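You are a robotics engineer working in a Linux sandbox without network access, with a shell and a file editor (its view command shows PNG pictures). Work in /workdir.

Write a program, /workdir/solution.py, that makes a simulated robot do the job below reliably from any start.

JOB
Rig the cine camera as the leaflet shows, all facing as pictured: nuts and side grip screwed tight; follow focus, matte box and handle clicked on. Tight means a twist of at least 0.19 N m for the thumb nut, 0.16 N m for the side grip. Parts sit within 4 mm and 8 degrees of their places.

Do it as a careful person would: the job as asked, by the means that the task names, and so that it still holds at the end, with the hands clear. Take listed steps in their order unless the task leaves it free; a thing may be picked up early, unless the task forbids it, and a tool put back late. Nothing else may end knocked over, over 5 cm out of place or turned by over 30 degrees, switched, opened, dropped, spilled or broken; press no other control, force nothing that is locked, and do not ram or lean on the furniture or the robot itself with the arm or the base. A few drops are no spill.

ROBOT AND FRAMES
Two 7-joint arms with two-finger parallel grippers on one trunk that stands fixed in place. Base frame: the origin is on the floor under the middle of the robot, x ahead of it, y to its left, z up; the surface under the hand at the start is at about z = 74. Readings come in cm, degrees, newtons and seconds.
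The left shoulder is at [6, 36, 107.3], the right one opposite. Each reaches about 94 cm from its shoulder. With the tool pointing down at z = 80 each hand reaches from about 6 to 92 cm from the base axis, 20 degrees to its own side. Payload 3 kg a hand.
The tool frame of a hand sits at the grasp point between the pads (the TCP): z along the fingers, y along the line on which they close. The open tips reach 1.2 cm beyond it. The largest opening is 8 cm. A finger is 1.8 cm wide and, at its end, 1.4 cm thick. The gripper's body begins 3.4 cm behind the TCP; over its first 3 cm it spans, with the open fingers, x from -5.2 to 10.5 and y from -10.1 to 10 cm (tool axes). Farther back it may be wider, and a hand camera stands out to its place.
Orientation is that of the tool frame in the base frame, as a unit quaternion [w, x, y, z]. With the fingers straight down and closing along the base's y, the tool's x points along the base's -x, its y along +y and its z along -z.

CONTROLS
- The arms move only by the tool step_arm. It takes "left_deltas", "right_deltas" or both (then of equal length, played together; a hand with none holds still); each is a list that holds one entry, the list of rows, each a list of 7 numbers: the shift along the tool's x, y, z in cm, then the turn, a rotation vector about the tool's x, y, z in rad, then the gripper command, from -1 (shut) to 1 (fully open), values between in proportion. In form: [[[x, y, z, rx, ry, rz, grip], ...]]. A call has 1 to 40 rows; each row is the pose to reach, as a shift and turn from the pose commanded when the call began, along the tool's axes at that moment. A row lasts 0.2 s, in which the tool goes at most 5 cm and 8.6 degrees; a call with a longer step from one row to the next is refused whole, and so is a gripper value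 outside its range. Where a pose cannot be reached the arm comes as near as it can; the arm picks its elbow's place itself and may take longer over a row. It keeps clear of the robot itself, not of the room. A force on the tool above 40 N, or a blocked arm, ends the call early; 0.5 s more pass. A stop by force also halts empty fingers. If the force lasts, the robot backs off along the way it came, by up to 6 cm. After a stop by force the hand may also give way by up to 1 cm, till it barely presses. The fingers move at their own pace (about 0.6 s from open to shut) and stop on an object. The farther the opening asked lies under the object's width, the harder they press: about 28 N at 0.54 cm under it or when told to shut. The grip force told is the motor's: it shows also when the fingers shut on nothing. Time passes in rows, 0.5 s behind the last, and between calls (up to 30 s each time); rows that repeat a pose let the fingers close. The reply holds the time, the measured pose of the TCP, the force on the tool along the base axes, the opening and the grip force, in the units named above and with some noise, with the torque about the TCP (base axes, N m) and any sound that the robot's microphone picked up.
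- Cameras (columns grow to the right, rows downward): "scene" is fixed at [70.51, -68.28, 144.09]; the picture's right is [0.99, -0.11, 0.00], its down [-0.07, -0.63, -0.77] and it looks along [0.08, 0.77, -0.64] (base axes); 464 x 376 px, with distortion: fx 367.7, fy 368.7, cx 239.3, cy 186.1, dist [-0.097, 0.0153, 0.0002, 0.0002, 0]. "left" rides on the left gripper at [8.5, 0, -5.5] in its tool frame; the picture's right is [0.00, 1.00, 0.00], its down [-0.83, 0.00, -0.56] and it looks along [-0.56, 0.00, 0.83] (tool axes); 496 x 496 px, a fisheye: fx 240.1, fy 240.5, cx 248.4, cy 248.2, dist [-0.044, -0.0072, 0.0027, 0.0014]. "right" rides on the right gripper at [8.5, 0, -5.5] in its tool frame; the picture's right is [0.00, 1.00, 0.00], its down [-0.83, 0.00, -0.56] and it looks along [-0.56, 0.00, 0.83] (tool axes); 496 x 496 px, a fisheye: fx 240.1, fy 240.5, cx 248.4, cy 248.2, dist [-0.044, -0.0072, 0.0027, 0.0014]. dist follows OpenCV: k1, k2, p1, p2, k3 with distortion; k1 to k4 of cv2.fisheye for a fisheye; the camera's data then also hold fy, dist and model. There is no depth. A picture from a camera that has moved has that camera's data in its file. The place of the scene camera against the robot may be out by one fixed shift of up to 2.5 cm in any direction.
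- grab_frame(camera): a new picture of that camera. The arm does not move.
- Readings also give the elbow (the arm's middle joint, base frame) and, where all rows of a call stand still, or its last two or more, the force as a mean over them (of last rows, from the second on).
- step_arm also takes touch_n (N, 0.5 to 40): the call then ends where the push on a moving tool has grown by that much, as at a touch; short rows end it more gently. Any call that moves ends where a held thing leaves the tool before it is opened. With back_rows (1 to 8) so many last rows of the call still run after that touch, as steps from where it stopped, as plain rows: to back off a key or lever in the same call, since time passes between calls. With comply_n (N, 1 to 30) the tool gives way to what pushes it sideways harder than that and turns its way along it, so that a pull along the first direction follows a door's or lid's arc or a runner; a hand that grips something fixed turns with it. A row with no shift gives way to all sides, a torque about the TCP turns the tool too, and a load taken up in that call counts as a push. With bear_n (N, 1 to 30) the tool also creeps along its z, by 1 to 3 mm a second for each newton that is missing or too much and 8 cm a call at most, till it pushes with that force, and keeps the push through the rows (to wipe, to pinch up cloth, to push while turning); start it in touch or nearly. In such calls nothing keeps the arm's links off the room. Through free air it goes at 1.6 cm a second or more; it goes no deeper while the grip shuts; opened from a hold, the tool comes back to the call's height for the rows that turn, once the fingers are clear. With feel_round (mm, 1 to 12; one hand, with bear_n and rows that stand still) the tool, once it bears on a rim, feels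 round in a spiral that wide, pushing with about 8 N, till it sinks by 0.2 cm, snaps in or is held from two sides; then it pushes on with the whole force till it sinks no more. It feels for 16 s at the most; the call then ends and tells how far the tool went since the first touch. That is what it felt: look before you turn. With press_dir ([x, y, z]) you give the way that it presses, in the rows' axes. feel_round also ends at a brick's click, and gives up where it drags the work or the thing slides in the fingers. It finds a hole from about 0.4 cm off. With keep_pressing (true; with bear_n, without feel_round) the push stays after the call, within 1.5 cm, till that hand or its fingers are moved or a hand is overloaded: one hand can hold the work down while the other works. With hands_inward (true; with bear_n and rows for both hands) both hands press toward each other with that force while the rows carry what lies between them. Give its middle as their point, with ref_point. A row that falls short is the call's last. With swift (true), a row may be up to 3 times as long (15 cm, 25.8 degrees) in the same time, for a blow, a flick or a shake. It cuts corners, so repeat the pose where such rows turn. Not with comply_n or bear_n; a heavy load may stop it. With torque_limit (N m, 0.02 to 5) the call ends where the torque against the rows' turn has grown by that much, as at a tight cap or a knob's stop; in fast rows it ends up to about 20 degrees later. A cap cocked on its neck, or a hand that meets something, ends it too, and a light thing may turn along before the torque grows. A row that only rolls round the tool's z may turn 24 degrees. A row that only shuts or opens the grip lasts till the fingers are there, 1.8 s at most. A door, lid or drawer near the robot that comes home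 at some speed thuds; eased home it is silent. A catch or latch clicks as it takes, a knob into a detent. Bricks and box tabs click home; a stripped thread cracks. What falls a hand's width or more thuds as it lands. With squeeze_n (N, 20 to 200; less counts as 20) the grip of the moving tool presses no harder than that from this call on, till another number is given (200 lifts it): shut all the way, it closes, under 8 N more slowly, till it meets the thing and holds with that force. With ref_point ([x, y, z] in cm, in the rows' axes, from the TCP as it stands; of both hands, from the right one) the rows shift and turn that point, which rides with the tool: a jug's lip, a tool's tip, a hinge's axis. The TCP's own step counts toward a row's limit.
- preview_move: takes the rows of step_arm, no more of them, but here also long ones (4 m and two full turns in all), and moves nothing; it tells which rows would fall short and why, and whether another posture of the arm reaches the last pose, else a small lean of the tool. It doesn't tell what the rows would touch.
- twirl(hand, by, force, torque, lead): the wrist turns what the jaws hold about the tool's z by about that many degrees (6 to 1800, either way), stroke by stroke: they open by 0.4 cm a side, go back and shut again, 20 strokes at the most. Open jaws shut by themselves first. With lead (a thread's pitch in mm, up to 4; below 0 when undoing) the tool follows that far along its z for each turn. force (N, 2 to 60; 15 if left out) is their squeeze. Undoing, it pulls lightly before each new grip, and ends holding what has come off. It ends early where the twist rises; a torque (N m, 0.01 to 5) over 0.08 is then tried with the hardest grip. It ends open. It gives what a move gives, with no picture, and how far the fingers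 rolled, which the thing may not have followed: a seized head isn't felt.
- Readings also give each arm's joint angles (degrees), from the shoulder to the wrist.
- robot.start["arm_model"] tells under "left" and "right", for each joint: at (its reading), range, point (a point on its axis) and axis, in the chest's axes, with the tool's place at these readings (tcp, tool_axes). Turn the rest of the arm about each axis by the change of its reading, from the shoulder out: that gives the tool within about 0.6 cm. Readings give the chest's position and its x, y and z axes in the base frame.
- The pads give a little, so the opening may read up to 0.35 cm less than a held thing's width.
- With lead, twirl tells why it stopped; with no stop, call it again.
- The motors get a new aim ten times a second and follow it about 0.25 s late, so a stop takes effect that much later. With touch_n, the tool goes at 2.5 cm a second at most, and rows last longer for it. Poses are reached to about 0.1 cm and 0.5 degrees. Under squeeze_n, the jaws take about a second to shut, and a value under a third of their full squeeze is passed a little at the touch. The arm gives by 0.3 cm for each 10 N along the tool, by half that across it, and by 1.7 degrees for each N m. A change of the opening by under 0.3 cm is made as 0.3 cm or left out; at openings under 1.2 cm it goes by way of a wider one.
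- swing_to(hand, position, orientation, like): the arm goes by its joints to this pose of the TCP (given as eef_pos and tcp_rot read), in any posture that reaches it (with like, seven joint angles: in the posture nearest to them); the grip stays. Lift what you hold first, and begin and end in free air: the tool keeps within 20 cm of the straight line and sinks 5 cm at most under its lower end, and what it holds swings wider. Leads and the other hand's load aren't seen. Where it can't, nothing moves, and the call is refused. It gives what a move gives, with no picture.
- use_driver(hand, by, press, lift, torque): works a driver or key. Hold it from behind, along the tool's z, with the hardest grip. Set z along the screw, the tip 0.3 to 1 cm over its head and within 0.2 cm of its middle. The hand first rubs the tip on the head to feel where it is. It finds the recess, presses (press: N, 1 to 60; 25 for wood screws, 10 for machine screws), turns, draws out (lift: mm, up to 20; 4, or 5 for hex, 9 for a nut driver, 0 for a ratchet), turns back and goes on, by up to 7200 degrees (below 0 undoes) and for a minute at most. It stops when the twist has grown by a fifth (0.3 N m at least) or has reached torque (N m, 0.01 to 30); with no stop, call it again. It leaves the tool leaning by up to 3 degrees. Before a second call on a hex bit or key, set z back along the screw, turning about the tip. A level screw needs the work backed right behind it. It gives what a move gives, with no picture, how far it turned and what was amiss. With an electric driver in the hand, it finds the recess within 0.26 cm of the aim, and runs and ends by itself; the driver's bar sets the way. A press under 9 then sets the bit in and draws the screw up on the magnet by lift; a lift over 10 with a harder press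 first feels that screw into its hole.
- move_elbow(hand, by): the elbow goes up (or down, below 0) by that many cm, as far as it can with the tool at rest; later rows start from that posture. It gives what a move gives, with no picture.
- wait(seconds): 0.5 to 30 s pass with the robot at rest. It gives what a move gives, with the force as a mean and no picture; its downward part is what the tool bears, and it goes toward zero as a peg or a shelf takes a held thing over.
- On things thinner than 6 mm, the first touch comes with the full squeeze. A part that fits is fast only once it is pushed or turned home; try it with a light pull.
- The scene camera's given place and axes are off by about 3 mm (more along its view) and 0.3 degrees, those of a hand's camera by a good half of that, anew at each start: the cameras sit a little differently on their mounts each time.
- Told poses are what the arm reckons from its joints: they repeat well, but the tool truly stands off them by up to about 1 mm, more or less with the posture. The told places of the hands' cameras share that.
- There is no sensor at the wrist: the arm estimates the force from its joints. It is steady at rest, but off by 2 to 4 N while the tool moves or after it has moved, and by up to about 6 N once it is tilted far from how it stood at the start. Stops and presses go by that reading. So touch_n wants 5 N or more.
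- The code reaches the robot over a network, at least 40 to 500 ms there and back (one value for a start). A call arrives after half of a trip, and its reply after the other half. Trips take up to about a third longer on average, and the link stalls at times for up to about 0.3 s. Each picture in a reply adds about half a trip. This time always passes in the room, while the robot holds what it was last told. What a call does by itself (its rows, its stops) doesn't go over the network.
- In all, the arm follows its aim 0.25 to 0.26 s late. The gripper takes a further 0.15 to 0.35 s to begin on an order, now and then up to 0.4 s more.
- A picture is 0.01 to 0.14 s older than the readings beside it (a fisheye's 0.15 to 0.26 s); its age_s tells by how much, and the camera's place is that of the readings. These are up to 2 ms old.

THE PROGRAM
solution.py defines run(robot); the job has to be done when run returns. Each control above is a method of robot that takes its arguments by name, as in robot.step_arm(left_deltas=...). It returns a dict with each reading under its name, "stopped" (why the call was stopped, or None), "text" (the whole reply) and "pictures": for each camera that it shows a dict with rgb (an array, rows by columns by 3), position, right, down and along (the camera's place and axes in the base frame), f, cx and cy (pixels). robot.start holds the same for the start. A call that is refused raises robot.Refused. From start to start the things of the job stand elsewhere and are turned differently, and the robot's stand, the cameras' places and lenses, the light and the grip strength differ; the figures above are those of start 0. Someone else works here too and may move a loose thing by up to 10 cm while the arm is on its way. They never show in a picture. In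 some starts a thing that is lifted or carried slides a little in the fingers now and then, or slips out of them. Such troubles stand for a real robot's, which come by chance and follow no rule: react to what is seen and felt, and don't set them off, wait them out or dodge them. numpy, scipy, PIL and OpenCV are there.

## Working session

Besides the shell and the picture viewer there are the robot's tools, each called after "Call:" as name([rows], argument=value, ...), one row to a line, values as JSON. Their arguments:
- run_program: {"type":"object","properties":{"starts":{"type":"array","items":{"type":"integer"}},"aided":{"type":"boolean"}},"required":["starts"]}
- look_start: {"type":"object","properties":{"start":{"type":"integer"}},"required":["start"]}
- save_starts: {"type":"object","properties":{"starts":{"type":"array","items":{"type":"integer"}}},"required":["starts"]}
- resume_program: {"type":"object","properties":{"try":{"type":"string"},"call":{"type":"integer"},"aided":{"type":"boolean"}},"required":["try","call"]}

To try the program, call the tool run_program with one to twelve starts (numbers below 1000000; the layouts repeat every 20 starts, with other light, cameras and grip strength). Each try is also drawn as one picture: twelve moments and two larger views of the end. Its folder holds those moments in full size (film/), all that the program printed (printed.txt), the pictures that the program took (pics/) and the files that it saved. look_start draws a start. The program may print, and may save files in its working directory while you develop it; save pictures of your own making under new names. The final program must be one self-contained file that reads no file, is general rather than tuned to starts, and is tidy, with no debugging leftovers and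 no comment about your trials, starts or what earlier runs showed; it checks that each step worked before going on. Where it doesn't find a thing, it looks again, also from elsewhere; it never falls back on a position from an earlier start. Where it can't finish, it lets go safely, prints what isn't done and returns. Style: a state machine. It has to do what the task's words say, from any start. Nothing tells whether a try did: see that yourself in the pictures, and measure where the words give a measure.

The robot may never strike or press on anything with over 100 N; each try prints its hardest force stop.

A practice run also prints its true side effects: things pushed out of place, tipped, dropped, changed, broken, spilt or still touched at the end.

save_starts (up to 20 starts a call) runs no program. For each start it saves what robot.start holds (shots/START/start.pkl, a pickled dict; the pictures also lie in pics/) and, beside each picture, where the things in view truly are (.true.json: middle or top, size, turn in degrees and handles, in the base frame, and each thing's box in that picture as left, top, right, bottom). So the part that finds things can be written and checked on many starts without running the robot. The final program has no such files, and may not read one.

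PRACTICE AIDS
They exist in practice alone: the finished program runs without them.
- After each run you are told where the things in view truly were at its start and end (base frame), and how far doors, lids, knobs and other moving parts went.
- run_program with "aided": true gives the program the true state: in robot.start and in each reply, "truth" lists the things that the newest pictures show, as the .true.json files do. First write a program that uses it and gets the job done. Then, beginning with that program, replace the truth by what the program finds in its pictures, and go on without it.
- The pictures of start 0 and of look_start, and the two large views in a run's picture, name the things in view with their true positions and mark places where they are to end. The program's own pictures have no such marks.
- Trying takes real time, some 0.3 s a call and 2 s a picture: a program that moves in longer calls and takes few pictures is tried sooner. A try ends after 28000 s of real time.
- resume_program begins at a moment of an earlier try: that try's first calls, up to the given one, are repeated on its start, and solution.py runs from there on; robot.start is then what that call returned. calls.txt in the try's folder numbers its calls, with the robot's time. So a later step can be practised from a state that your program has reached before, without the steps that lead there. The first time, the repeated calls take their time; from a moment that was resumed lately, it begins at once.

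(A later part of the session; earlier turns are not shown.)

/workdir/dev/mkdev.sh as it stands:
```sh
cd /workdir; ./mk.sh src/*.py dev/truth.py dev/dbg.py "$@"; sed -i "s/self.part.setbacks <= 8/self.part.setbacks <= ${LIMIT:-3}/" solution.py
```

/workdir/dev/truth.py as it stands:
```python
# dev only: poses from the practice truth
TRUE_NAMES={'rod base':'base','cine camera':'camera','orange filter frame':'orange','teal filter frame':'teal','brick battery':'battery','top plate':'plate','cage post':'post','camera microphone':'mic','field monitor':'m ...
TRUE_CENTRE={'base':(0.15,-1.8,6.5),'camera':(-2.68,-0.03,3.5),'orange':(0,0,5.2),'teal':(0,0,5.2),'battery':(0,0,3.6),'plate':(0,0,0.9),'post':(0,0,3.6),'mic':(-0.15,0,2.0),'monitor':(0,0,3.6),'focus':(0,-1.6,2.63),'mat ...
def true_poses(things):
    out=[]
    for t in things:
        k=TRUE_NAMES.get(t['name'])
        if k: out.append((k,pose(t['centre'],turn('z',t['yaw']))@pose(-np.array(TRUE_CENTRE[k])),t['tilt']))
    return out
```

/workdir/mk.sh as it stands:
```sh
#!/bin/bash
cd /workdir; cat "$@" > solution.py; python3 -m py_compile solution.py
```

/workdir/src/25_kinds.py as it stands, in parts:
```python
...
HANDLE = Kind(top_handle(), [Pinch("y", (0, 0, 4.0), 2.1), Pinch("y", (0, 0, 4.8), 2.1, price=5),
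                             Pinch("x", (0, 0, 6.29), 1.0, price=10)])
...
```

```bash
cd /workdir && sed -n 653,692p runs/040_start210/log.txt | cut -c1-230; echo ......; sed -n 453,475p runs/040_start200/log.txt | cut -c1-260; echo ...; sed -n 505,570p runs/040_start200/log.txt | grep -i "torque_limit" | cut -c1-260;  sed -n 608,624p runs/040_start200/log.txt | cut -c1-260
```

```text
PLAN top handle right p1 mount lean 0/0 op 4.1/4.1 goal [64.3  5.5 86. ] -81 y [0.  0.  4.8] w2.1
APPROACH: top handle t874 cpu57
   #443 t875 r n1  -> [46.29, -47.07, 106.03] w4.20 F[3, -1, 0] G0 Tz0.05 yaw-180 J-12,-22,-3,143,-1,59,-14 
   #444 t879 l n17  -> [45.86, 47.1, 105.79] w7.39 F[2, -2, 0] G0 Tz0.13 yaw-180 J-10,-23,-6,144,-2,58,-14 
   #445 t883 r n15  -> [83.15, -15.69, 87.83] w4.20 F[2, 0, 0] G0 Tz-0.03 yaw-88 J9,65,12,44,-12,72,-74 
   #446 t885 r n5 {'touch_n': 12} -> [83.14, -15.75, 85.82] w4.20 F[0, -1, 2] G0 Tz0.24 yaw-88 J9,67,12,44,-12,70,-74 
   #447 view 65 right
     fit top handle 0.78*0.90 moved [-0.0, 0.05, -0.01] [-0.1, 0.0, -0.6] ERR [-0.0, -0.07, -0.02] yaw 0.2 tilt 0.1/0.0
GRASP: top handle t885 cpu57
   #448 t886 r n1  -> [83.35, -15.9, 85.23] w4.20 F[2, -2, 2] G0 Tz0.10 yaw-89 J10,68,12,43,-12,70,-73 
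   #449 t889 r n15 {'touch_n': 7} -> [83.34, -15.97, 79.2] w4.20 F[2, 0, 0] G0 Tz0.19 yaw-89 J10,76,11,38,-12,67,-74 
   #450 t891 r n1  -> [83.35, -15.97, 79.2] w2.16 F[2, 0, 0] G25 Tz0.18 yaw-89 J10,75,11,38,-12,67,-74 
   #451 t892 r n5 {'touch_n': 20} -> [83.34, -15.97, 81.63] w2.16 F[1, -1, -1] G25 Tz-0.10 yaw-89 J10,72,11,41,-12,68,-74 
ALIGN: top handle t892 cpu57
   #452 t897 r n18  -> [64.23, 5.27, 95.2] w2.16 F[2, 0, 0] G25 Tz0.06 yaw-80 J21,38,18,83,-13,62,-58 
   #453 view 66 right
     refit_rig rod base 0.58*0.75 moved [0.04, -0.02, -0.01] [-0.0, -0.1, 0.3] ERR [0.12, -0.02, 0.02] yaw -0.4 tilt 0.0/0.0
     fit top plate 0.70*0.80 moved [0.0, 0.0, -0.01] [0.1, -0.0, 0.1] ERR [0.06, 0.03, -0.01] yaw -0.1 tilt 0.2/0.0
     refit_held top handle 0.52*0.00 0.53*0.00 moved [0.01, 0.0, 0.01] [-0.3, -0.4, -0.1] ERR [0.03, -0.06, -0.03] yaw -0.5 tilt 0.5/0.0
   #454 t899 r n7 {'touch_n': 8} -> [64.31, 5.34, 92.36] w2.16 F[3, 0, 0] G26 Tz0.23 yaw-80 J21,40,18,84,-13,59,-58 
   #455 view 67 right
     refit_rig rod base 0.54*0.73 moved [-0.0, 0.02, 0.02] [-0.0, 0.0, -0.0] ERR [0.11, 0.0, 0.04] yaw -0.4 tilt 0.0/0.0
     fit top plate 0.65*0.76 moved [-0.0, -0.01, -0.01] [-0.1, -0.0, 0.0] ERR [0.05, 0.04, -0.01] yaw -0.1 tilt 0.2/0.0
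     refit_held top handle 0.45*0.00 0.45*0.00 0.21*0.00 0.17*0.00 moved [0.01, -0.04, 0.06] [-0.9, -0.1, 0.1] ERR [0.07, 0.02, -0.03] yaw 0.1 tilt 1.0/1.0
INSERT: top handle t899 cpu59
   #456 t901 r n2  -> [64.28, 5.34, 92.08] w2.16 F[2, 0, -2] G25 Tz0.15 yaw-80 J21,40,18,85,-13,58,-58 
   #457 t904 r n14 {'touch_n': 7} -> [64.36, 5.33, 90.93] w2.16 F[2, 0, 2] G25 Tz0.13 yaw-80 J21,41,18,85,-13,57,-58 stopped in row 12 (right hand): the force on the tool changed by as much as was asked; the commanded pose now lie
     height 0.23
CLICK: top handle t904 cpu59
   #458 t906 r n8 {'touch_n': 30} -> [64.31, 5.41, 90.76] w2.18 F[-7, -4, 19] G25 Tz-0.18 yaw-79 J21,41,18,85,-13,57,-58 heard: snap
   #459 t907 r n3  -> [64.3, 5.4, 90.76] w2.18 F[2, 2, -1] G25 Tz-0.18 yaw-79 J21,41,18,85,-13,56,-58 
     height 0.06
RELEASE: top handle t907 cpu59
   #460 t908 r n1  -> [64.34, 5.33, 90.83] w4.07 F[0, -1, 0] G0 Tz0.08 yaw-79 J21,41,18,84,-13,57,-59 
   #461 t910 r n7  -> [64.41, 5.27, 97.84] w4.07 F[3, -3, 1] G0 Tz0.03 yaw-79 J20,37,19,81,-12,65,-59 
   #462 view 68 right
     refit_rig rod base 0.55*0.73 moved [0.05, -0.04, -0.02] [-0.0, -0.0, -0.1] ERR [0.16, -0.03, 0.01] yaw -0.5 tilt 0.1/0.0
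     fit top handle 0.62*0.77 moved [0.01, 0.02, -0.02] [-0.5, -0.5, -0.4] ERR [0.16, -0.03, -0.11] yaw -0.7 tilt 0.6/0.0
PLAN field monitor right p0 mount lean 0/0 op 3.6/3.6 goal [64.4  5.4 90.9] -80 x [0. 0. 6.] w1.6
APPROACH: field monitor t910 cpu59
......
INSERT: thumb nut t622 cpu52
   #288 t624 r n2  -> [60.13, 2.17, 89.3] w2.41 F[-1, 0, -1] G27 Tz0.05 yaw-170 J10,36,29,100,-22,51,38 
   #289 t626 r n10 {'touch_n': 7} -> [60.14, 2.08, 88.51] w2.41 F[0, -2, -2] G27 Tz0.00 yaw-170 J9,37,30,100,-24,50,39 stopped in row 8 (right hand): the force on the tool changed by as much as was asked; the commanded pose now lies on the row's line, as far a
     height 0.70
SCREW: thumb nut t626 cpu52
   #290 t628 r n1  -> [60.14, 2.08, 88.51] w3.40 F[0, -2, -2] G0 Tz-0.01 yaw-170 J9,37,30,100,-24,50,39 
   #291 t630 r n7  -> [60.15, 2.01, 87.63] w3.40 F[1, 0, -2] G0 Tz-0.06 yaw-50 J-6,46,49,99,-42,55,-71 
   #292 t632 r n1  -> [60.11, 2.03, 87.67] w2.41 F[0, 0, -1] G27 Tz-0.18 yaw-50 J-6,46,49,99,-42,55,-71 
   #293 t635 r n14  -> [60.08, 2.07, 87.58] w2.41 F[2, -1, -1] G28 Tz-0.01 yaw110 J22,34,15,101,-12,47,113 
   #294 t636 r n1  -> [60.08, 2.07, 87.57] w3.43 F[1, -1, -1] G0 Tz0.02 yaw110 J22,34,15,101,-12,47,113 
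   #295 t639 r n11  -> [60.11, 2.03, 87.58] w3.43 F[0, -1, -2] G0 Tz-0.07 yaw-50 J-6,46,49,99,-42,55,-71 
   #296 t641 r n1  -> [60.11, 2.02, 87.58] w2.41 F[-1, -1, -1] G27 Tz-0.04 yaw-50 J-6,46,49,99,-42,55,-71 
   #297 t644 r n14  -> [60.08, 2.09, 87.51] w2.41 F[1, 0, 0] G27 Tz-0.15 yaw110 J22,34,15,101,-12,46,113 
   #298 t645 r n1  -> [60.09, 2.09, 87.51] w3.40 F[1, 0, -1] G0 Tz-0.14 yaw110 J22,34,15,101,-12,46,112 
   #299 t648 r n11  -> [60.07, 2.08, 87.66] w3.40 F[-1, 0, -3] G0 Tz-0.11 yaw-50 J-6,46,49,99,-41,55,-71 
   #300 t650 r n1  -> [60.08, 2.08, 87.62] w2.38 F[-2, -2, -3] G27 Tz-0.03 yaw-50 J-6,46,49,99,-41,55,-71 
   #301 t653 r n14  -> [60.11, 2.04, 87.55] w2.38 F[-1, -2, -1] G27 Tz-0.01 yaw110 J22,34,15,101,-12,46,113 
   #302 t654 r n1  -> [60.12, 2.04, 87.55] w3.37 F[0, -2, -1] G0 Tz0.00 yaw110 J22,34,15,101,-12,46,113 
   #303 t657 r n11  -> [60.16, 2.08, 87.63] w3.37 F[1, 0, -2] G0 Tz-0.24 yaw-50 J-6,46,49,99,-42,55,-71 
   #304 t658 r n1  -> [60.13, 2.03, 87.63] w2.41 F[-2, -2, -2] G27 Tz-0.15 yaw-50 J-6,46,49,99,-42,55,-70 
   #305 t662 r n14  -> [60.08, 2.1, 87.55] w2.41 F[-3, -1, -2] G27 Tz-0.10 yaw110 J22,34,15,101,-12,47,113 
   #306 t663 r n1  -> [60.18, 2.06, 87.59] w3.43 F[0, 0, -1] G0 Tz-0.12 yaw110 J22,34,15,101,-12,47,113 
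   #307 t666 r n11  -> [60.13, 2.1, 87.66] w3.43 F[1, 0, -2] G0 Tz-0.10 yaw-50 J-7,47,50,99,-42,56,-70 
...
   #337 t732 r n8 {'torque_limit': 0.23} -> [60.11, 2.07, 87.6] w2.38 F[0, 0, -2] G27 Tz-0.21 yaw-57 J-6,46,48,99,-41,55,-64 stopped in row 5 (right hand): the torque grew by the amount asked; the commanded pose is now the measured one
   #342 t741 r n8 {'torque_limit': 0.23} -> [60.09, 2.05, 87.56] w2.38 F[2, -1, -3] G27 Tz0.27 yaw-67 J-4,44,46,99,-39,54,-55 
   #347 t749 r n8 {'torque_limit': 0.23} -> [60.06, 2.09, 87.64] w2.41 F[1, 0, 0] G27 Tz-0.20 yaw-57 J-6,45,48,99,-40,54,-65 stopped in row 5 (right hand): the torque grew by the amount asked; the commanded pose is now the measured one
   #352 t759 r n8 {'torque_limit': 0.23} -> [60.09, 2.03, 87.6] w2.38 F[-2, 0, -1] G27 Tz0.10 yaw-67 J-4,44,46,99,-38,53,-55 
   #357 t768 r n8 {'torque_limit': 0.23} -> [60.06, 2.06, 87.61] w2.38 F[0, 0, -1] G27 Tz-0.01 yaw-67 J-4,44,45,99,-38,53,-55 
   #362 t775 r n8 {'torque_limit': 0.23} -> [60.07, 2.05, 87.59] w2.41 F[0, 2, -2] G28 Tz-0.11 yaw-54 J-5,45,47,99,-40,54,-68 stopped in row 4 (right hand): the torque grew by the amount asked; the commanded pose is now the measured one
   #367 t784 r n8 {'torque_limit': 0.23} -> [60.07, 2.08, 87.62] w2.38 F[-1, -1, -2] G27 Tz0.09 yaw-68 J-3,44,45,99,-37,53,-55 
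   #372 t791 r n8 {'torque_limit': 0.23} -> [60.08, 2.05, 87.58] w2.41 F[0, 2, -1] G28 Tz-0.10 yaw-52 J-5,45,47,99,-40,54,-70 stopped in row 4 (right hand): the torque grew by the amount asked; the commanded pose is now the measured one
   #377 t800 r n8 {'torque_limit': 0.23} -> [60.04, 2.09, 87.58] w2.38 F[0, 1, -2] G27 Tz0.03 yaw-68 J-3,43,44,100,-37,53,-55 
   #382 t809 r n8 {'torque_limit': 0.23} -> [60.05, 2.07, 87.57] w2.38 F[0, -3, 0] G27 Tz0.05 yaw-68 J-3,43,44,100,-37,53,-55 
   #387 t816 r n8 {'torque_limit': 0.23} -> [60.07, 2.06, 87.58] w2.41 F[1, 0, -3] G27 Tz-0.12 yaw-51 J-5,45,47,99,-40,54,-71 stopped in row 3 (right hand): the torque grew by the amount asked; the commanded pose is now the measured one
   #392 t826 r n8 {'torque_limit': 0.23} -> [60.06, 2.04, 87.6] w2.38 F[-2, -1, -2] G27 Tz0.09 yaw-68 J-3,43,44,100,-36,52,-56 
   #397 t836 r n8 {'torque_limit': 0.23} -> [60.08, 2.03, 87.62] w2.38 F[0, 0, -2] G27 Tz-0.01 yaw-68 J-2,43,44,100,-36,53,-56 
GRASP: thumb nut t884 cpu56
   #424 t885 l n1  -> [60.04, 2.1, 93.96] w3.64 F[0, 2, 0] G0 Tz0.12 yaw120 J22,24,12,106,-6,50,-24 
   #425 t888 l n15 {'touch_n': 7} -> [60.02, 2.07, 87.93] w3.64 F[1, 1, 1] G0 Tz0.02 yaw120 J22,30,11,107,-8,44,-22 
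   #426 t890 l n1  -> [60.03, 2.07, 87.94] w2.41 F[1, 2, 1] G27 Tz0.04 yaw120 J22,30,11,107,-8,44,-22 
SCREW: thumb nut t890 cpu56
   #427 t891 l n1  -> [60.03, 2.07, 87.94] w3.40 F[1, 1, 1] G0 Tz0.04 yaw120 J22,30,11,107,-8,44,-22 
   #428 t893 l n6  -> [60.07, 2.06, 87.71] w3.40 F[2, 2, 0] G0 Tz-0.11 yaw-139 J38,30,-7,107,4,43,70 
   #429 t894 l n1  -> [60.08, 2.07, 87.7] w2.41 F[1, 1, 0] G27 Tz0.00 yaw-140 J38,30,-7,107,4,43,70 
   #430 t896 l n8 {'torque_limit': 0.23} -> [60.09, 2.08, 87.7] w2.41 F[3, -1, 0] G27 Tz-0.17 yaw-140 J38,30,-6,107,4,43,69 stopped in row 3 (left hand): the torque grew by the amount asked; the commanded pose is now the measured one
   #431 t898 l n8  -> [59.96, 2.03, 87.72] w2.38 F[0, 0, 0] G27 Tz-0.08 yaw175 J30,29,2,107,-1,43,28 
   #432 t900 l n1  -> [59.96, 2.03, 87.72] w3.37 F[1, 0, -1] G0 Tz-0.03 yaw175 J30,29,2,107,-1,43,28 
   #433 t901 l n4  -> [60.01, 2.12, 87.72] w3.37 F[0, 1, 0] G0 Tz0.01 yaw-139 J38,30,-6,108,5,43,70 
   #434 t903 l n1  -> [60.01, 2.07, 87.72] w2.41 F[2, -2, 1] G27 Tz-0.05 yaw-140 J38,30,-6,108,5,43,70 
   #435 t904 l n8 {'torque_limit': 0.23} -> [60.04, 2.09, 87.72] w2.41 F[1, 2, 1] G27 Tz-0.12 yaw-146 J37,30,-5,107,4,43,64 stopped in row 4 (left hand): the torque grew by the amount asked; the commanded pose is now the measured one
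   #436 t906 l n7  -> [60.06, 2.06, 87.7] w2.38 F[1, 0, -1] G27 Tz0.02 yaw176 J30,30,2,107,-1,43,29 
   #437 t908 l n1  -> [60.06, 2.07, 87.7] w3.40 F[1, 1, -1] G0 Tz0.05 yaw176 J30,30,2,107,-1,43,29 
RELEASE: thumb nut t908 cpu56
```

```bash
cd /workdir; sed -n 500,568p runs/040_start200/log.txt | cut -c1-150 | head -45
```

```text
   #332 t722 r n1  -> [60.1, 2.09, 87.63] w2.41 F[1, 1, -2] G27 Tz-0.09 yaw-50 J-6,46,49,99,-42,55,-70 
   #333 t725 r n13  -> [60.14, 2.01, 87.57] w2.38 F[2, 0, -1] G27 Tz0.25 yaw120 J19,35,18,101,-14,47,104 
   #334 t726 r n1  -> [60.17, 2.11, 87.55] w3.37 F[2, 1, -2] G0 Tz0.05 yaw120 J19,35,18,101,-14,47,104 
   #335 t729 r n10  -> [60.15, 2.1, 87.59] w3.37 F[-1, 2, 0] G0 Tz-0.11 yaw-50 J-6,46,49,99,-42,56,-71 
   #336 t730 r n1  -> [60.08, 2.11, 87.6] w2.41 F[-3, -1, 1] G27 Tz-0.18 yaw-50 J-6,46,49,99,-42,56,-70 
   #337 t732 r n8 {'torque_limit': 0.23} -> [60.11, 2.07, 87.6] w2.38 F[0, 0, -2] G27 Tz-0.21 yaw-57 J-6,46,48,99,-41,55,-64 stopped in row 5 (right h
   #338 t734 r n7  -> [60.1, 2.06, 87.58] w2.38 F[1, 0, -1] G27 Tz-0.10 yaw-95 J-1,42,42,100,-34,52,-30 
   #339 t736 r n1  -> [60.1, 2.06, 87.58] w3.37 F[1, -1, -1] G0 Tz-0.10 yaw-95 J-1,42,42,100,-34,52,-30 
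   #340 t737 r n4  -> [60.07, 2.01, 87.56] w3.37 F[1, 1, -2] G0 Tz0.05 yaw-49 J-7,46,49,99,-42,55,-71 
   #341 t739 r n1  -> [60.1, 2.04, 87.56] w2.41 F[0, -1, 0] G27 Tz0.10 yaw-50 J-6,46,49,99,-42,55,-71 
   #342 t741 r n8 {'torque_limit': 0.23} -> [60.09, 2.05, 87.56] w2.38 F[2, -1, -3] G27 Tz0.27 yaw-67 J-4,44,46,99,-39,54,-55 
   #343 t743 r n5  -> [60.09, 2.03, 87.54] w2.38 F[-1, 0, 0] G27 Tz-0.06 yaw-94 J-1,42,42,100,-34,52,-30 
   #344 t744 r n1  -> [60.11, 2.06, 87.62] w3.37 F[-1, -1, -1] G0 Tz-0.10 yaw-94 J-1,42,42,100,-34,52,-30 
   #345 t746 r n4  -> [60.05, 2.14, 87.65] w3.37 F[0, 0, -2] G0 Tz-0.13 yaw-49 J-6,46,49,99,-42,55,-71 
   #346 t747 r n1  -> [60.05, 2.09, 87.64] w2.41 F[0, 1, -2] G27 Tz-0.10 yaw-50 J-6,46,49,99,-41,55,-71 
   #347 t749 r n8 {'torque_limit': 0.23} -> [60.06, 2.09, 87.64] w2.41 F[1, 0, 0] G27 Tz-0.20 yaw-57 J-6,45,48,99,-40,54,-65 stopped in row 5 (right h
   #348 t751 r n7  -> [60.07, 2.1, 87.63] w2.38 F[-1, -2, 0] G27 Tz-0.07 yaw-95 J-0,42,41,100,-34,52,-30 
   #349 t753 r n1  -> [60.07, 2.1, 87.63] w3.37 F[0, 0, -1] G0 Tz-0.09 yaw-95 J-0,42,41,100,-34,52,-30 
   #350 t754 r n4  -> [60.12, 2.03, 87.63] w3.37 F[1, 0, 0] G0 Tz-0.03 yaw-50 J-6,46,48,99,-41,55,-71 
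   #351 t756 r n1  -> [60.08, 2.06, 87.6] w2.41 F[2, 1, 0] G27 Tz0.01 yaw-50 J-6,46,48,99,-41,55,-71 
   #352 t759 r n8 {'torque_limit': 0.23} -> [60.09, 2.03, 87.6] w2.38 F[-2, 0, -1] G27 Tz0.10 yaw-67 J-4,44,46,99,-38,53,-55 
   #353 t760 r n5  -> [60.08, 2.06, 87.58] w2.38 F[1, 0, -1] G27 Tz-0.11 yaw-95 J-0,42,41,100,-34,51,-30 
   #354 t762 r n1  -> [60.08, 2.06, 87.58] w3.37 F[0, 0, -2] G0 Tz-0.08 yaw-95 J-0,42,41,100,-34,52,-30 
   #355 t763 r n4  -> [60.12, 2.11, 87.61] w3.37 F[0, -1, -2] G0 Tz-0.08 yaw-49 J-6,46,48,99,-41,54,-72 
   #356 t765 r n1  -> [60.04, 2.07, 87.62] w2.41 F[-1, 0, -3] G27 Tz-0.05 yaw-50 J-6,46,48,99,-41,54,-71 
   #357 t768 r n8 {'torque_limit': 0.23} -> [60.06, 2.06, 87.61] w2.38 F[0, 0, -1] G27 Tz-0.01 yaw-67 J-4,44,45,99,-38,53,-55 
   #358 t769 r n5  -> [60.07, 2.07, 87.6] w2.38 F[0, 2, -1] G27 Tz-0.19 yaw-95 J-1,42,42,100,-34,52,-30 
   #359 t771 r n1  -> [60.08, 2.06, 87.6] w3.37 F[0, 2, -1] G0 Tz-0.15 yaw-95 J-1,42,42,100,-34,52,-30 
   #360 t772 r n4  -> [60.06, 2.08, 87.63] w3.37 F[0, 0, 0] G0 Tz-0.08 yaw-49 J-6,45,48,99,-41,54,-72 
   #361 t774 r n1  -> [60.06, 2.05, 87.59] w2.41 F[1, 1, -1] G27 Tz-0.14 yaw-50 J-6,45,48,99,-41,54,-72 
   #362 t775 r n8 {'torque_limit': 0.23} -> [60.07, 2.05, 87.59] w2.41 F[0, 2, -2] G28 Tz-0.11 yaw-54 J-5,45,47,99,-40,54,-68 stopped in row 4 (right 
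   #363 t777 r n7  -> [60.07, 2.08, 87.57] w2.38 F[0, 0, -1] G27 Tz0.00 yaw-95 J0,41,40,100,-33,51,-30 
   #364 t779 r n1  -> [60.09, 2.07, 87.53] w3.37 F[0, 0, -1] G0 Tz-0.03 yaw-95 J0,41,40,100,-33,51,-30 
   #365 t780 r n4  -> [60.13, 2.08, 87.63] w3.37 F[0, -1, 0] G0 Tz0.02 yaw-49 J-6,45,48,99,-40,54,-72 
   #366 t781 r n1  -> [60.08, 2.06, 87.61] w2.41 F[-3, -4, 1] G27 Tz0.10 yaw-50 J-6,45,48,99,-40,54,-72 
   #367 t784 r n8 {'torque_limit': 0.23} -> [60.07, 2.08, 87.62] w2.38 F[-1, -1, -2] G27 Tz0.09 yaw-68 J-3,44,45,99,-37,53,-55 
   #368 t786 r n5  -> [60.08, 2.05, 87.6] w2.38 F[0, -1, -2] G27 Tz-0.06 yaw-95 J0,41,40,100,-33,51,-31 
   #369 t787 r n1  -> [60.07, 2.05, 87.61] w3.37 F[0, -1, -2] G0 Tz-0.06 yaw-95 J0,41,40,100,-33,51,-31 
   #370 t788 r n4  -> [60.1, 2.1, 87.63] w3.37 F[0, 0, -1] G0 Tz-0.02 yaw-50 J-5,45,48,99,-40,54,-72 
   #371 t790 r n1  -> [60.08, 2.05, 87.58] w2.41 F[-2, 0, -1] G28 Tz-0.06 yaw-50 J-5,45,48,99,-40,54,-72 
   #372 t791 r n8 {'torque_limit': 0.23} -> [60.08, 2.05, 87.58] w2.41 F[0, 2, -1] G28 Tz-0.10 yaw-52 J-5,45,47,99,-40,54,-70 stopped in row 4 (right 
   #373 t794 r n8  -> [60.08, 2.05, 87.56] w2.38 F[1, -2, 0] G27 Tz-0.17 yaw-95 J1,41,40,100,-32,51,-30 
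   #374 t795 r n1  -> [60.08, 2.06, 87.56] w3.37 F[1, -2, 0] G0 Tz-0.12 yaw-95 J1,41,40,100,-32,51,-30 
   #375 t796 r n4  -> [60.07, 2.11, 87.58] w3.37 F[-2, -1, -1] G0 Tz-0.13 yaw-50 J-5,45,47,99,-40,54,-72 
   #376 t798 r n1  -> [60.07, 2.04, 87.58] w2.41 F[-1, -2, -1] G28 Tz-0.13 yaw-50 J-5,45,47,99,-40,54,-72 
```

```bash
cd /workdir && cat dev/exp_nut.py | cut -c1-200; ls -d runs/0[0-2]* | tr '\n' ' '; grep -l "twirl" runs/*/calls.txt | head -20
```

```text
import numpy as np, re
def run(robot):
    log=open('log.txt','w')
    def P(*a): print(*a,file=log,flush=True)
    S=dict(r=robot.start,at=0.0,g=3.4/4-1)
    def nut(r):
        p=np.array(S['r']['right_eef_pos']); ts=[t for t in r.get('truth') or [] if t['name']=='thumb nut']
        if not ts: return None
        t=min(ts,key=lambda t:np.linalg.norm(np.array(t['centre'])-p)); return t['yaw'],t['centre'][2]
    def yaw(r):
        w,x,y,z=r['right_tcp_rot']; return np.degrees(np.arctan2(2*(x*y+w*z),1-2*(y*y+z*z)))
    def rows(l,**k):
        r=S['r']=robot.step_arm(right_deltas=[l],**k); return r
    def grip(w):
        S['g']=w/4-1; return rows([[0,0,0,0,0,0,S['g']]])
    def roll(a,step,dz=0,**k):
        n=int(abs(a)/step)+1; y0=yaw(S['r'])
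        r=rows([[0,0,dz*s,0,0,float(np.radians(a*s)),S['g']] for s in np.linspace(0,1,n+1)],**k)
        S['at']+= a if not r['stopped'] else (y0-yaw(r)+180)%360-180
        return r
    def back(dz=0):
        grip(3.4); roll(-S['at'],22,dz); grip(0)
    def stop(r):
        m=re.search(r'stopped in row (\d+)',r['text']); return m and int(m[1])
    r=robot.grab_frame(camera='right'); P('start',nut(r),r['text'][-600:]); grip(0); turned=0
    k=0; ladder=[0.08,0.12,0.16,0.2,0.23]
    while turned<2120:
        size=min(160,2120-turned); out=[]
        while S['at']<size-60:
            L=ladder[k%5]; k+=1; out.append((L,stop(roll(15,3,torque_limit=L))))
            if len(out)>=3: break
        r=roll(size-S['at'],16); turned+=size
        P('free',turned,out,nut(r),'yaw %.1f'%yaw(r)); back()
    for size in [10]*9+[30]*3:
        if S['at']>120: back()
        r0=S['r']; r=roll(size,5); turned+=size; t1=r['right_ft_torque'][2]; n1=nut(r); r2=rows([[0,0,0,0,0,0,S['g']]]*3); r3=grip(3.4); r4=rows([[0,0,0,0,0,0,S['g']]]*3)
        P('nudge',turned,'yaw %.1f'%yaw(r),n1,nut(r4),'T %.2f %.2f open %.2f'%(t1,r2['right_ft_torque'][2],r4['right_ft_torque'][2])); grip(0)
    for rep in range(3):
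        for L in [0.23,0.3,0.36,0.42,0.5,0.6]:
            back(); r=roll(15,3,torque_limit=L); P('tight',L,stop(r),nut(r),r['right_ft_torque'][2])
    back(); r=roll(90,22); P('fast',nut(r),r['right_ft_torque'][2]); back(); r=roll(60,2); P('slow',nut(r),r['right_ft_torque'][2]); back()
    for T in (0.2,0.25,0.35):
        r=S['r']=robot.twirl(hand='right',by=40,torque=T,lead=0.2,force=30); P('twirl',T,nut(r),'yaw %.1f'%yaw(r),[l for l in r['text'].split('\n') if not re.match(r'(t|left_[\w ]+|right_[\w ]+|chest 
    P([t for t in r['truth'] if t['name']=='thumb nut'])
runs/002_start1 runs/003_start14 runs/004_start14 runs/005_start14 runs/006_start14 runs/007_start14 runs/008_start14 runs/009_start14 runs/010_start14 runs/011_start14 runs/012_start14 runs/013_start14 runs/014_start14 runs/015_start14 runs/016_start14 runs/017_start14 runs/018_start20 runs/018_start22 runs/018_start23 runs/018_start24 runs/018_start28 runs/018_start29 runs/018_start30 runs/018_start32 runs/018_start33 runs/018_start35 runs/018_start38 runs/018_start39 runs/019_start21 runs/019_start22 runs/019_start24 runs/019_start39 runs/020_start21 runs/020_start22 runs/020_start24 runs/020_start39 runs/021_start25 runs/021_start26 runs/021_start27 runs/021_start31 runs/022_start27 runs/022_start29 runs/022_start32 runs/022_start35 runs/023_start20 runs/023_start21 runs/023_start29 runs/023_start38 runs/024_start21 runs/025_start21 runs/026_start10 runs/026_start13 runs/026_start16 runs/026_start17 runs/026_start18 runs/026_start3 runs/026_start4 runs/026_start8 runs/027_start3 runs/028_start11 runs/028_start12 runs/028_start15 runs/028_start19 runs/028_start2 runs/028_start3 runs/028_start34 runs/028_start5 runs/028_start6 runs/028_start7 runs/029_start0 runs/029_start13 runs/029_start18 runs/029_start21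 runs/029_start24 runs/029_start28 runs/029_start32 runs/029_start9 runs/014_start14/calls.txt
runs/015_start14/calls.txt
runs/016_start14/calls.txt
runs/017_start14/calls.txt
runs/020_start21/calls.txt
runs/020_start22/calls.txt
runs/020_start24/calls.txt
runs/020_start39/calls.txt
runs/025_start21/calls.txt
```

```bash
cd /workdir && cut -c1-330 runs/025_start21/log.txt | tail -58; cut -c1-200 runs/024_start21/log.txt | tail -30
```

```text
start (87.0, 87.3) taken
free 160 [(0.08, None), (0.12, None), (0.16, None)] (-75.0, 87.3) yaw 149.1
free 320 [(0.2, 6), (0.23, None), (0.08, None)] (125.0, 87.3) yaw 148.7
free 480 [(0.12, None), (0.16, 6), (0.2, 5)] (-35.0, 87.2) yaw 148.9
free 640 [(0.23, None), (0.08, 5), (0.12, None)] (165.0, 87.2) yaw 148.9
free 800 [(0.16, None), (0.2, 7), (0.23, None)] (6.0, 87.1) yaw 149.2
free 960 [(0.08, None), (0.12, 7), (0.16, None)] (-154.0, 87.1) yaw 149.4
free 1120 [(0.2, None), (0.23, None), (0.08, 3)] (45.0, 87.0) yaw 149.1
free 1280 [(0.12, 6), (0.16, None), (0.2, None)] (-115.0, 87.0) yaw 148.9
free 1440 [(0.23, None), (0.08, 6), (0.12, None)] (86.0, 86.9) yaw 149.1
free 1600 [(0.16, None), (0.2, None), (0.23, None)] (-75.0, 86.9) yaw 149.1
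free 1760 [(0.08, 4), (0.12, 5), (0.16, 6)] (125.0, 86.9) yaw 149.1
free 1920 [(0.2, None), (0.23, None), (0.08, None)] (-35.0, 86.8) yaw 148.9
free 2080 [(0.12, 4), (0.16, 7), (0.2, None)] (165.0, 86.8) yaw 148.7
free 2120 [] (125.0, 86.8) yaw -91.1
nudge 2130 yaw -61.2 (115.0, 86.7) (115.0, 86.7) T 0.11 0.10 open 0.11
nudge 2140 yaw -71.3 (105.0, 86.7) (105.0, 86.7) T 0.01 -0.01 open -0.03
nudge 2150 yaw -81.1 (95.0, 86.7) (95.0, 86.7) T 0.13 0.14 open 0.14
nudge 2160 yaw -90.8 (85.0, 86.7) (85.0, 86.7) T 0.06 0.03 open 0.01
nudge 2170 yaw -100.9 (75.0, 86.7) (75.0, 86.7) T 0.25 0.21 open 0.10
nudge 2180 yaw -110.8 (65.0, 86.7) (65.0, 86.7) T 0.11 -0.03 open -0.10
nudge 2190 yaw -120.9 (60.0, 86.7) (60.0, 86.7) T 0.30 0.14 open 0.15
nudge 2200 yaw -131.1 (59.0, 86.7) (60.0, 86.7) T -0.02 -0.05 open -0.03
nudge 2210 yaw -140.5 (56.0, 86.7) (56.0, 86.7) T 0.30 0.11 open -0.02
nudge 2240 yaw -171.1 (47.0, 86.7) (47.0, 86.7) T 0.26 0.24 open 0.19
nudge 2270 yaw 159.3 (46.0, 86.7) (46.0, 86.7) T 0.10 -0.03 open 0.00
nudge 2300 yaw -81.1 (46.0, 86.7) (46.0, 86.7) T 0.04 -0.07 open -0.03
tight 0.23 4 (47.0, 86.7) -0.28
tight 0.3 6 (47.0, 86.7) -0.08
tight 0.36 5 (47.0, 86.7) -0.05
tight 0.42 7 (47.0, 86.7) 0.09
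tight 0.5 None (46.0, 86.7) 0.35
tight 0.6 7 (46.0, 86.7) 0.24
tight 0.23 7 (46.0, 86.7) 0.0
tight 0.3 6 (46.0, 86.7) -0.12
tight 0.36 7 (46.0, 86.7) -0.13
tight 0.42 None (45.0, 86.7) 0.33
tight 0.5 None (45.0, 86.7) 0.22
tight 0.6 None (45.0, 86.7) 0.41
tight 0.23 7 (44.0, 86.7) -0.09
tight 0.3 7 (45.0, 86.7) -0.07
tight 0.36 None (44.0, 86.7) 0.24
tight 0.42 7 (44.0, 86.7) 0.08
tight 0.5 None (44.0, 86.7) 0.28
tight 0.6 None (44.0, 86.7) 0.32
fast (43.0, 86.7) 0.3
slow (42.0, 86.7) 0.29
twirl 0.2 (42.0, 86.7) yaw -63.7 ['fingers rolled: 2.0', 'strokes: 2', 'stopped: the twist at the wrist rose to the torque asked for']
twirl 0.25 (41.0, 86.7) yaw -103.8 ['fingers rolled: 40.0', 'strokes: 1']
twirl 0.35 (41.0, 86.7) yaw -143.9 ['fingers rolled: 40.0', 'strokes: 1']
[{'name': 'thumb nut', 'centre': [49.2, -12.1, 86.7], 'size': [2.5, 2.5, 1.5], 'yaw': 41.0, 'tilt': 0, 'foot_top_z': [86.0, 87.5]}, {'name': 'thumb nut', 'centre': [47.4, -34.4, 75.1], 'size': [2.5, 2.5, 1.5], 'yaw': 88.0, 'tilt': 0, 'foot_top_z': [74.4, 75.9]}]
```

```bash
cd /workdir
cat > dev/peg.py <<'EOF'


HANDLE.pinches[2].price = -20
EOF
LIMIT=8 bash dev/mkdev.sh dev/fake.py dev/peg.py
```

```text
(no output)
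```

Call:
run_program(starts=[211,230,206], aided=true)

```text
start 211: the program ran to its end; ended at 1480 s after 660 calls; force stops 0; side effects: none; picture: runs/041_start211/film.png
truly, at the start (base frame, cm): rod base middle [56.9, -2.7, 80.5], turned 154.0 degrees; cine camera middle [65.5, 20.9, 77.9], turned -91.0 degrees; orange filter frame middle [50.2, 29.4, 79.6], turned -91.0 degrees; teal filter frame middle [50.3, 33.9, 79.6], turned -91.0 degrees; brick battery middle [54.0, 17.0, 78.0], turned -91.0 degrees; top plate middle [50.0, -48.6, 75.8], turned 123.0 degrees; cage post middle [56.5, -27.0, 78.0], turned -90.0 degrees; cage post middle [56.5, -32.0, 78.0], turned -90.0 degrees; camera microphone middle [62.0, -33.6, 76.4], turned -90.0 degrees; field monitor middle [64.5, -43.0, 78.0], turned -90.0 degrees; follow focus middle [51.0, 22.9, 77.0], turned -91.0 degrees; matte box middle [63.8, 33.5, 79.7], turned -91.0 degrees; thumb nut middle [46.5, -27.0, 75.1], turned 90.0 degrees; thumb nut middle [46.5, -32.5, 75.1], turned 90.0 degrees; side grip middle [51.5, -29.5, 78.8], turned 90.0 degrees; top handle middle [67.5, -29.0, 77.4], turned -90.0 degrees
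truly, at the end (base frame, cm): rod base middle [52.5, -6.1, 80.5], turned -91.0 degrees; cine camera middle [54.4, -5.7, 81.5], turned -91.0 degrees; orange filter frame middle [54.4, 4.8, 83.8], turned -91.0 degrees; teal filter frame middle [54.4, 3.0, 83.8], turned -91.0 degrees; brick battery middle [54.2, -16.5, 81.6], turned -91.0 degrees; top plate middle [54.3, -8.6, 86.1], turned -91.0 degrees; cage post middle [50.1, -10.7, 81.6], turned -91.0 degrees; cage post middle [58.5, -10.8, 81.6], turned -67.0 degrees; camera microphone middle [58.3, -6.1, 88.0], turned -91.0 degrees; field monitor middle [54.2, -10.7, 94.6], turned -91.0 degrees; follow focus middle [52.8, -1.1, 78.6], turned -91.0 degrees; matte box middle [54.5, 4.6, 81.3], turned -91.0 degrees; thumb nut middle [50.1, -10.7, 86.7], turned 89.0 degrees; thumb nut middle [58.5, -10.8, 86.7], turned 90.0 degrees; side grip middle [46.7, -16.8, 79.4], turned 89.0 degrees; top handle middle [54.3, -7.8, 89.0], turned -91.0 degrees
caught {'microphone': 0.24, 'side grip': 0.34} shifts ['thumb nut', 'cine camera']
side grip: it slipped out of the fingers
shifted belief [ 2.9 -3.1  0. ]
cine camera: the left hand was held up: stopped in row 7 (left hand): the force on the tool changed by as much as was asked; the commanded pose now lies on the row's line, as far along as the tool got
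top plate: it slipped out of the fingers
shifted belief [ 2.3 -2.4  0. ]
thumb nut: the rig is no longer where it was seen
microphone: it slipped out of the fingers
The camera is rigged.
SETBACKS {'side grip': 1, 'cine camera': 1, 'top plate': 1, 'thumb nut': 1, 'microphone': 1} t 1480 cpu 114 views 134

start 230: the program ran to its end; ended at 1483 s after 628 calls; force stops 0; side effects: none; picture: runs/041_start230/film.png
truly, at the start (base frame, cm): rod base middle [72.9, 8.8, 80.5], turned 94.0 degrees; cine camera middle [79.8, 36.0, 77.9], turned -85.0 degrees; orange filter frame middle [63.6, 42.8, 79.6], turned -85.0 degrees; teal filter frame middle [63.3, 47.3, 79.6], turned -85.0 degrees; brick battery middle [68.7, 30.9, 78.0], turned -85.0 degrees; top plate middle [66.7, -28.3, 76.1], turned -89.0 degrees; cage post middle [72.2, -11.1, 78.0], turned -89.0 degrees; cage post middle [72.3, -16.1, 78.0], turned -89.0 degrees; camera microphone middle [77.9, -17.6, 76.4], turned -89.0 degrees; field monitor middle [80.6, -26.9, 78.0], turned -89.0 degrees; follow focus middle [65.2, 36.4, 77.0], turned -85.0 degrees; matte box middle [76.7, 48.2, 79.7], turned -85.0 degrees; thumb nut middle [62.2, -11.3, 75.1], turned 91.0 degrees; thumb nut middle [62.3, -16.8, 75.1], turned 91.0 degrees; side grip middle [67.3, -13.7, 78.8], turned 91.0 degrees; top handle middle [83.3, -12.9, 77.4], turned -89.0 degrees
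truly, at the end (base frame, cm): rod base middle [61.6, 9.7, 80.5], turned -80.0 degrees; cine camera middle [63.4, 10.4, 81.5], turned -80.0 degrees; orange filter frame middle [61.6, 20.7, 83.8], turned -80.0 degrees; teal filter frame middle [61.9, 19.0, 83.8], turned -80.0 degrees; brick battery middle [65.3, -0.2, 81.6], turned -81.0 degrees; top plate middle [63.9, 7.5, 86.1], turned -80.0 degrees; cage post middle [68.4, 6.2, 81.6], turned -56.0 degrees; cage post middle [60.1, 4.7, 81.6], turned -169.0 degrees; camera microphone middle [67.4, 10.7, 88.0], turned -80.0 degrees; field monitor middle [64.2, 5.4, 94.6], turned -79.0 degrees; follow focus middle [61.1, 14.7, 78.6], turned -80.0 degrees; matte box middle [61.6, 20.6, 81.3], turned -80.0 degrees; thumb nut middle [68.4, 6.2, 86.7], turned -26.0 degrees; thumb nut middle [60.1, 4.7, 86.7], turned 67.0 degrees; side grip middle [57.9, -1.8, 79.4], turned 105.0 degrees; top handle middle [63.7, 8.3, 89.0], turned -80.0 degrees
caught {'cage post': 0.37, 'microphone': 0.9} shifts ['thumb nut', 'cage post']
shifted belief [2.9 2.7 0. ]
cage post: it slipped out of the fingers
shifted belief [-3.6  4.8  0. ]
thumb nut: the rig is no longer where it was seen
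microphone: it slipped out of the fingers
The camera is rigged.
SETBACKS {'cage post': 1, 'thumb nut': 1, 'microphone': 1} t 1483 cpu 140 views 120

start 206: the program ran to its end; ended at 1508 s after 710 calls; force stops 0; side effects: none; picture: runs/041_start206/film.png
truly, at the start (base frame, cm): rod base middle [60.6, 3.8, 80.5], turned 26.0 degrees; cine camera middle [70.5, 31.3, 77.9], turned -90.0 degrees; orange filter frame middle [55.0, 39.5, 79.6], turned -90.0 degrees; teal filter frame middle [55.0, 44.0, 79.6], turned -90.0 degrees; brick battery middle [59.0, 27.2, 78.0], turned -90.0 degrees; top plate middle [57.5, -31.5, 76.1], turned -144.0 degrees; cage post middle [63.6, -15.6, 78.0], turned -94.0 degrees; cage post middle [63.2, -20.6, 78.0], turned -94.0 degrees; camera microphone middle [68.6, -22.6, 76.4], turned -94.0 degrees; field monitor middle [70.5, -32.1, 78.0], turned -94.0 degrees; follow focus middle [55.9, 33.0, 77.0], turned -90.0 degrees; matte box middle [68.5, 43.8, 79.7], turned -90.0 degrees; thumb nut middle [53.6, -15.0, 75.1], turned 86.0 degrees; thumb nut middle [53.2, -20.5, 75.1], turned 86.0 degrees; side grip middle [58.4, -17.8, 78.8], turned 86.0 degrees; top handle middle [74.4, -18.4, 77.4], turned -94.0 degrees
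truly, at the end (base frame, cm): rod base middle [53.9, 5.2, 80.5], turned -90.0 degrees; cine camera middle [55.7, 5.6, 81.5], turned -90.0 degrees; orange filter frame middle [55.8, 16.0, 83.8], turned -91.0 degrees; teal filter frame middle [55.7, 14.2, 83.8], turned -90.0 degrees; brick battery middle [55.7, -5.3, 81.6], turned -90.0 degrees; top plate middle [55.8, 2.6, 86.1], turned -90.0 degrees; cage post middle [51.5, 0.5, 81.6], turned -95.0 degrees; cage post middle [59.9, 0.5, 81.6], turned -66.0 degrees; camera microphone middle [59.8, 5.2, 88.0], turned -90.0 degrees; field monitor middle [55.7, 0.5, 94.6], turned -89.0 degrees; follow focus middle [54.2, 10.1, 78.6], turned -90.0 degrees; matte box middle [55.8, 15.9, 81.3], turned -91.0 degrees; thumb nut middle [59.9, 0.5, 86.7], turned 98.0 degrees; thumb nut middle [51.5, 0.5, 86.7], turned 48.0 degrees; side grip middle [48.2, -5.6, 79.4], turned 27.0 degrees; top handle middle [55.8, 3.5, 89.0], turned -91.0 degrees
caught {'top plate': 0.65, 'side grip': 0.73} shifts ['thumb nut', 'matte box']
side grip: it slipped out of the fingers
shifted belief [ 8.8 -2.3  0. ]
matte box: the rig is no longer where it was seen
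top plate: it slipped out of the fingers
top plate: it doesn't go onto its seat
top plate: it doesn't go onto its seat
top plate: it doesn't go onto its seat
shifted belief [4.9 7.7 0. ]
thumb nut: the rig is no longer where it was seen
The camera is rigged.
SETBACKS {'side grip': 1, 'matte box': 1, 'top plate': 4, 'thumb nut': 1} t 1508 cpu 124 views 143
```

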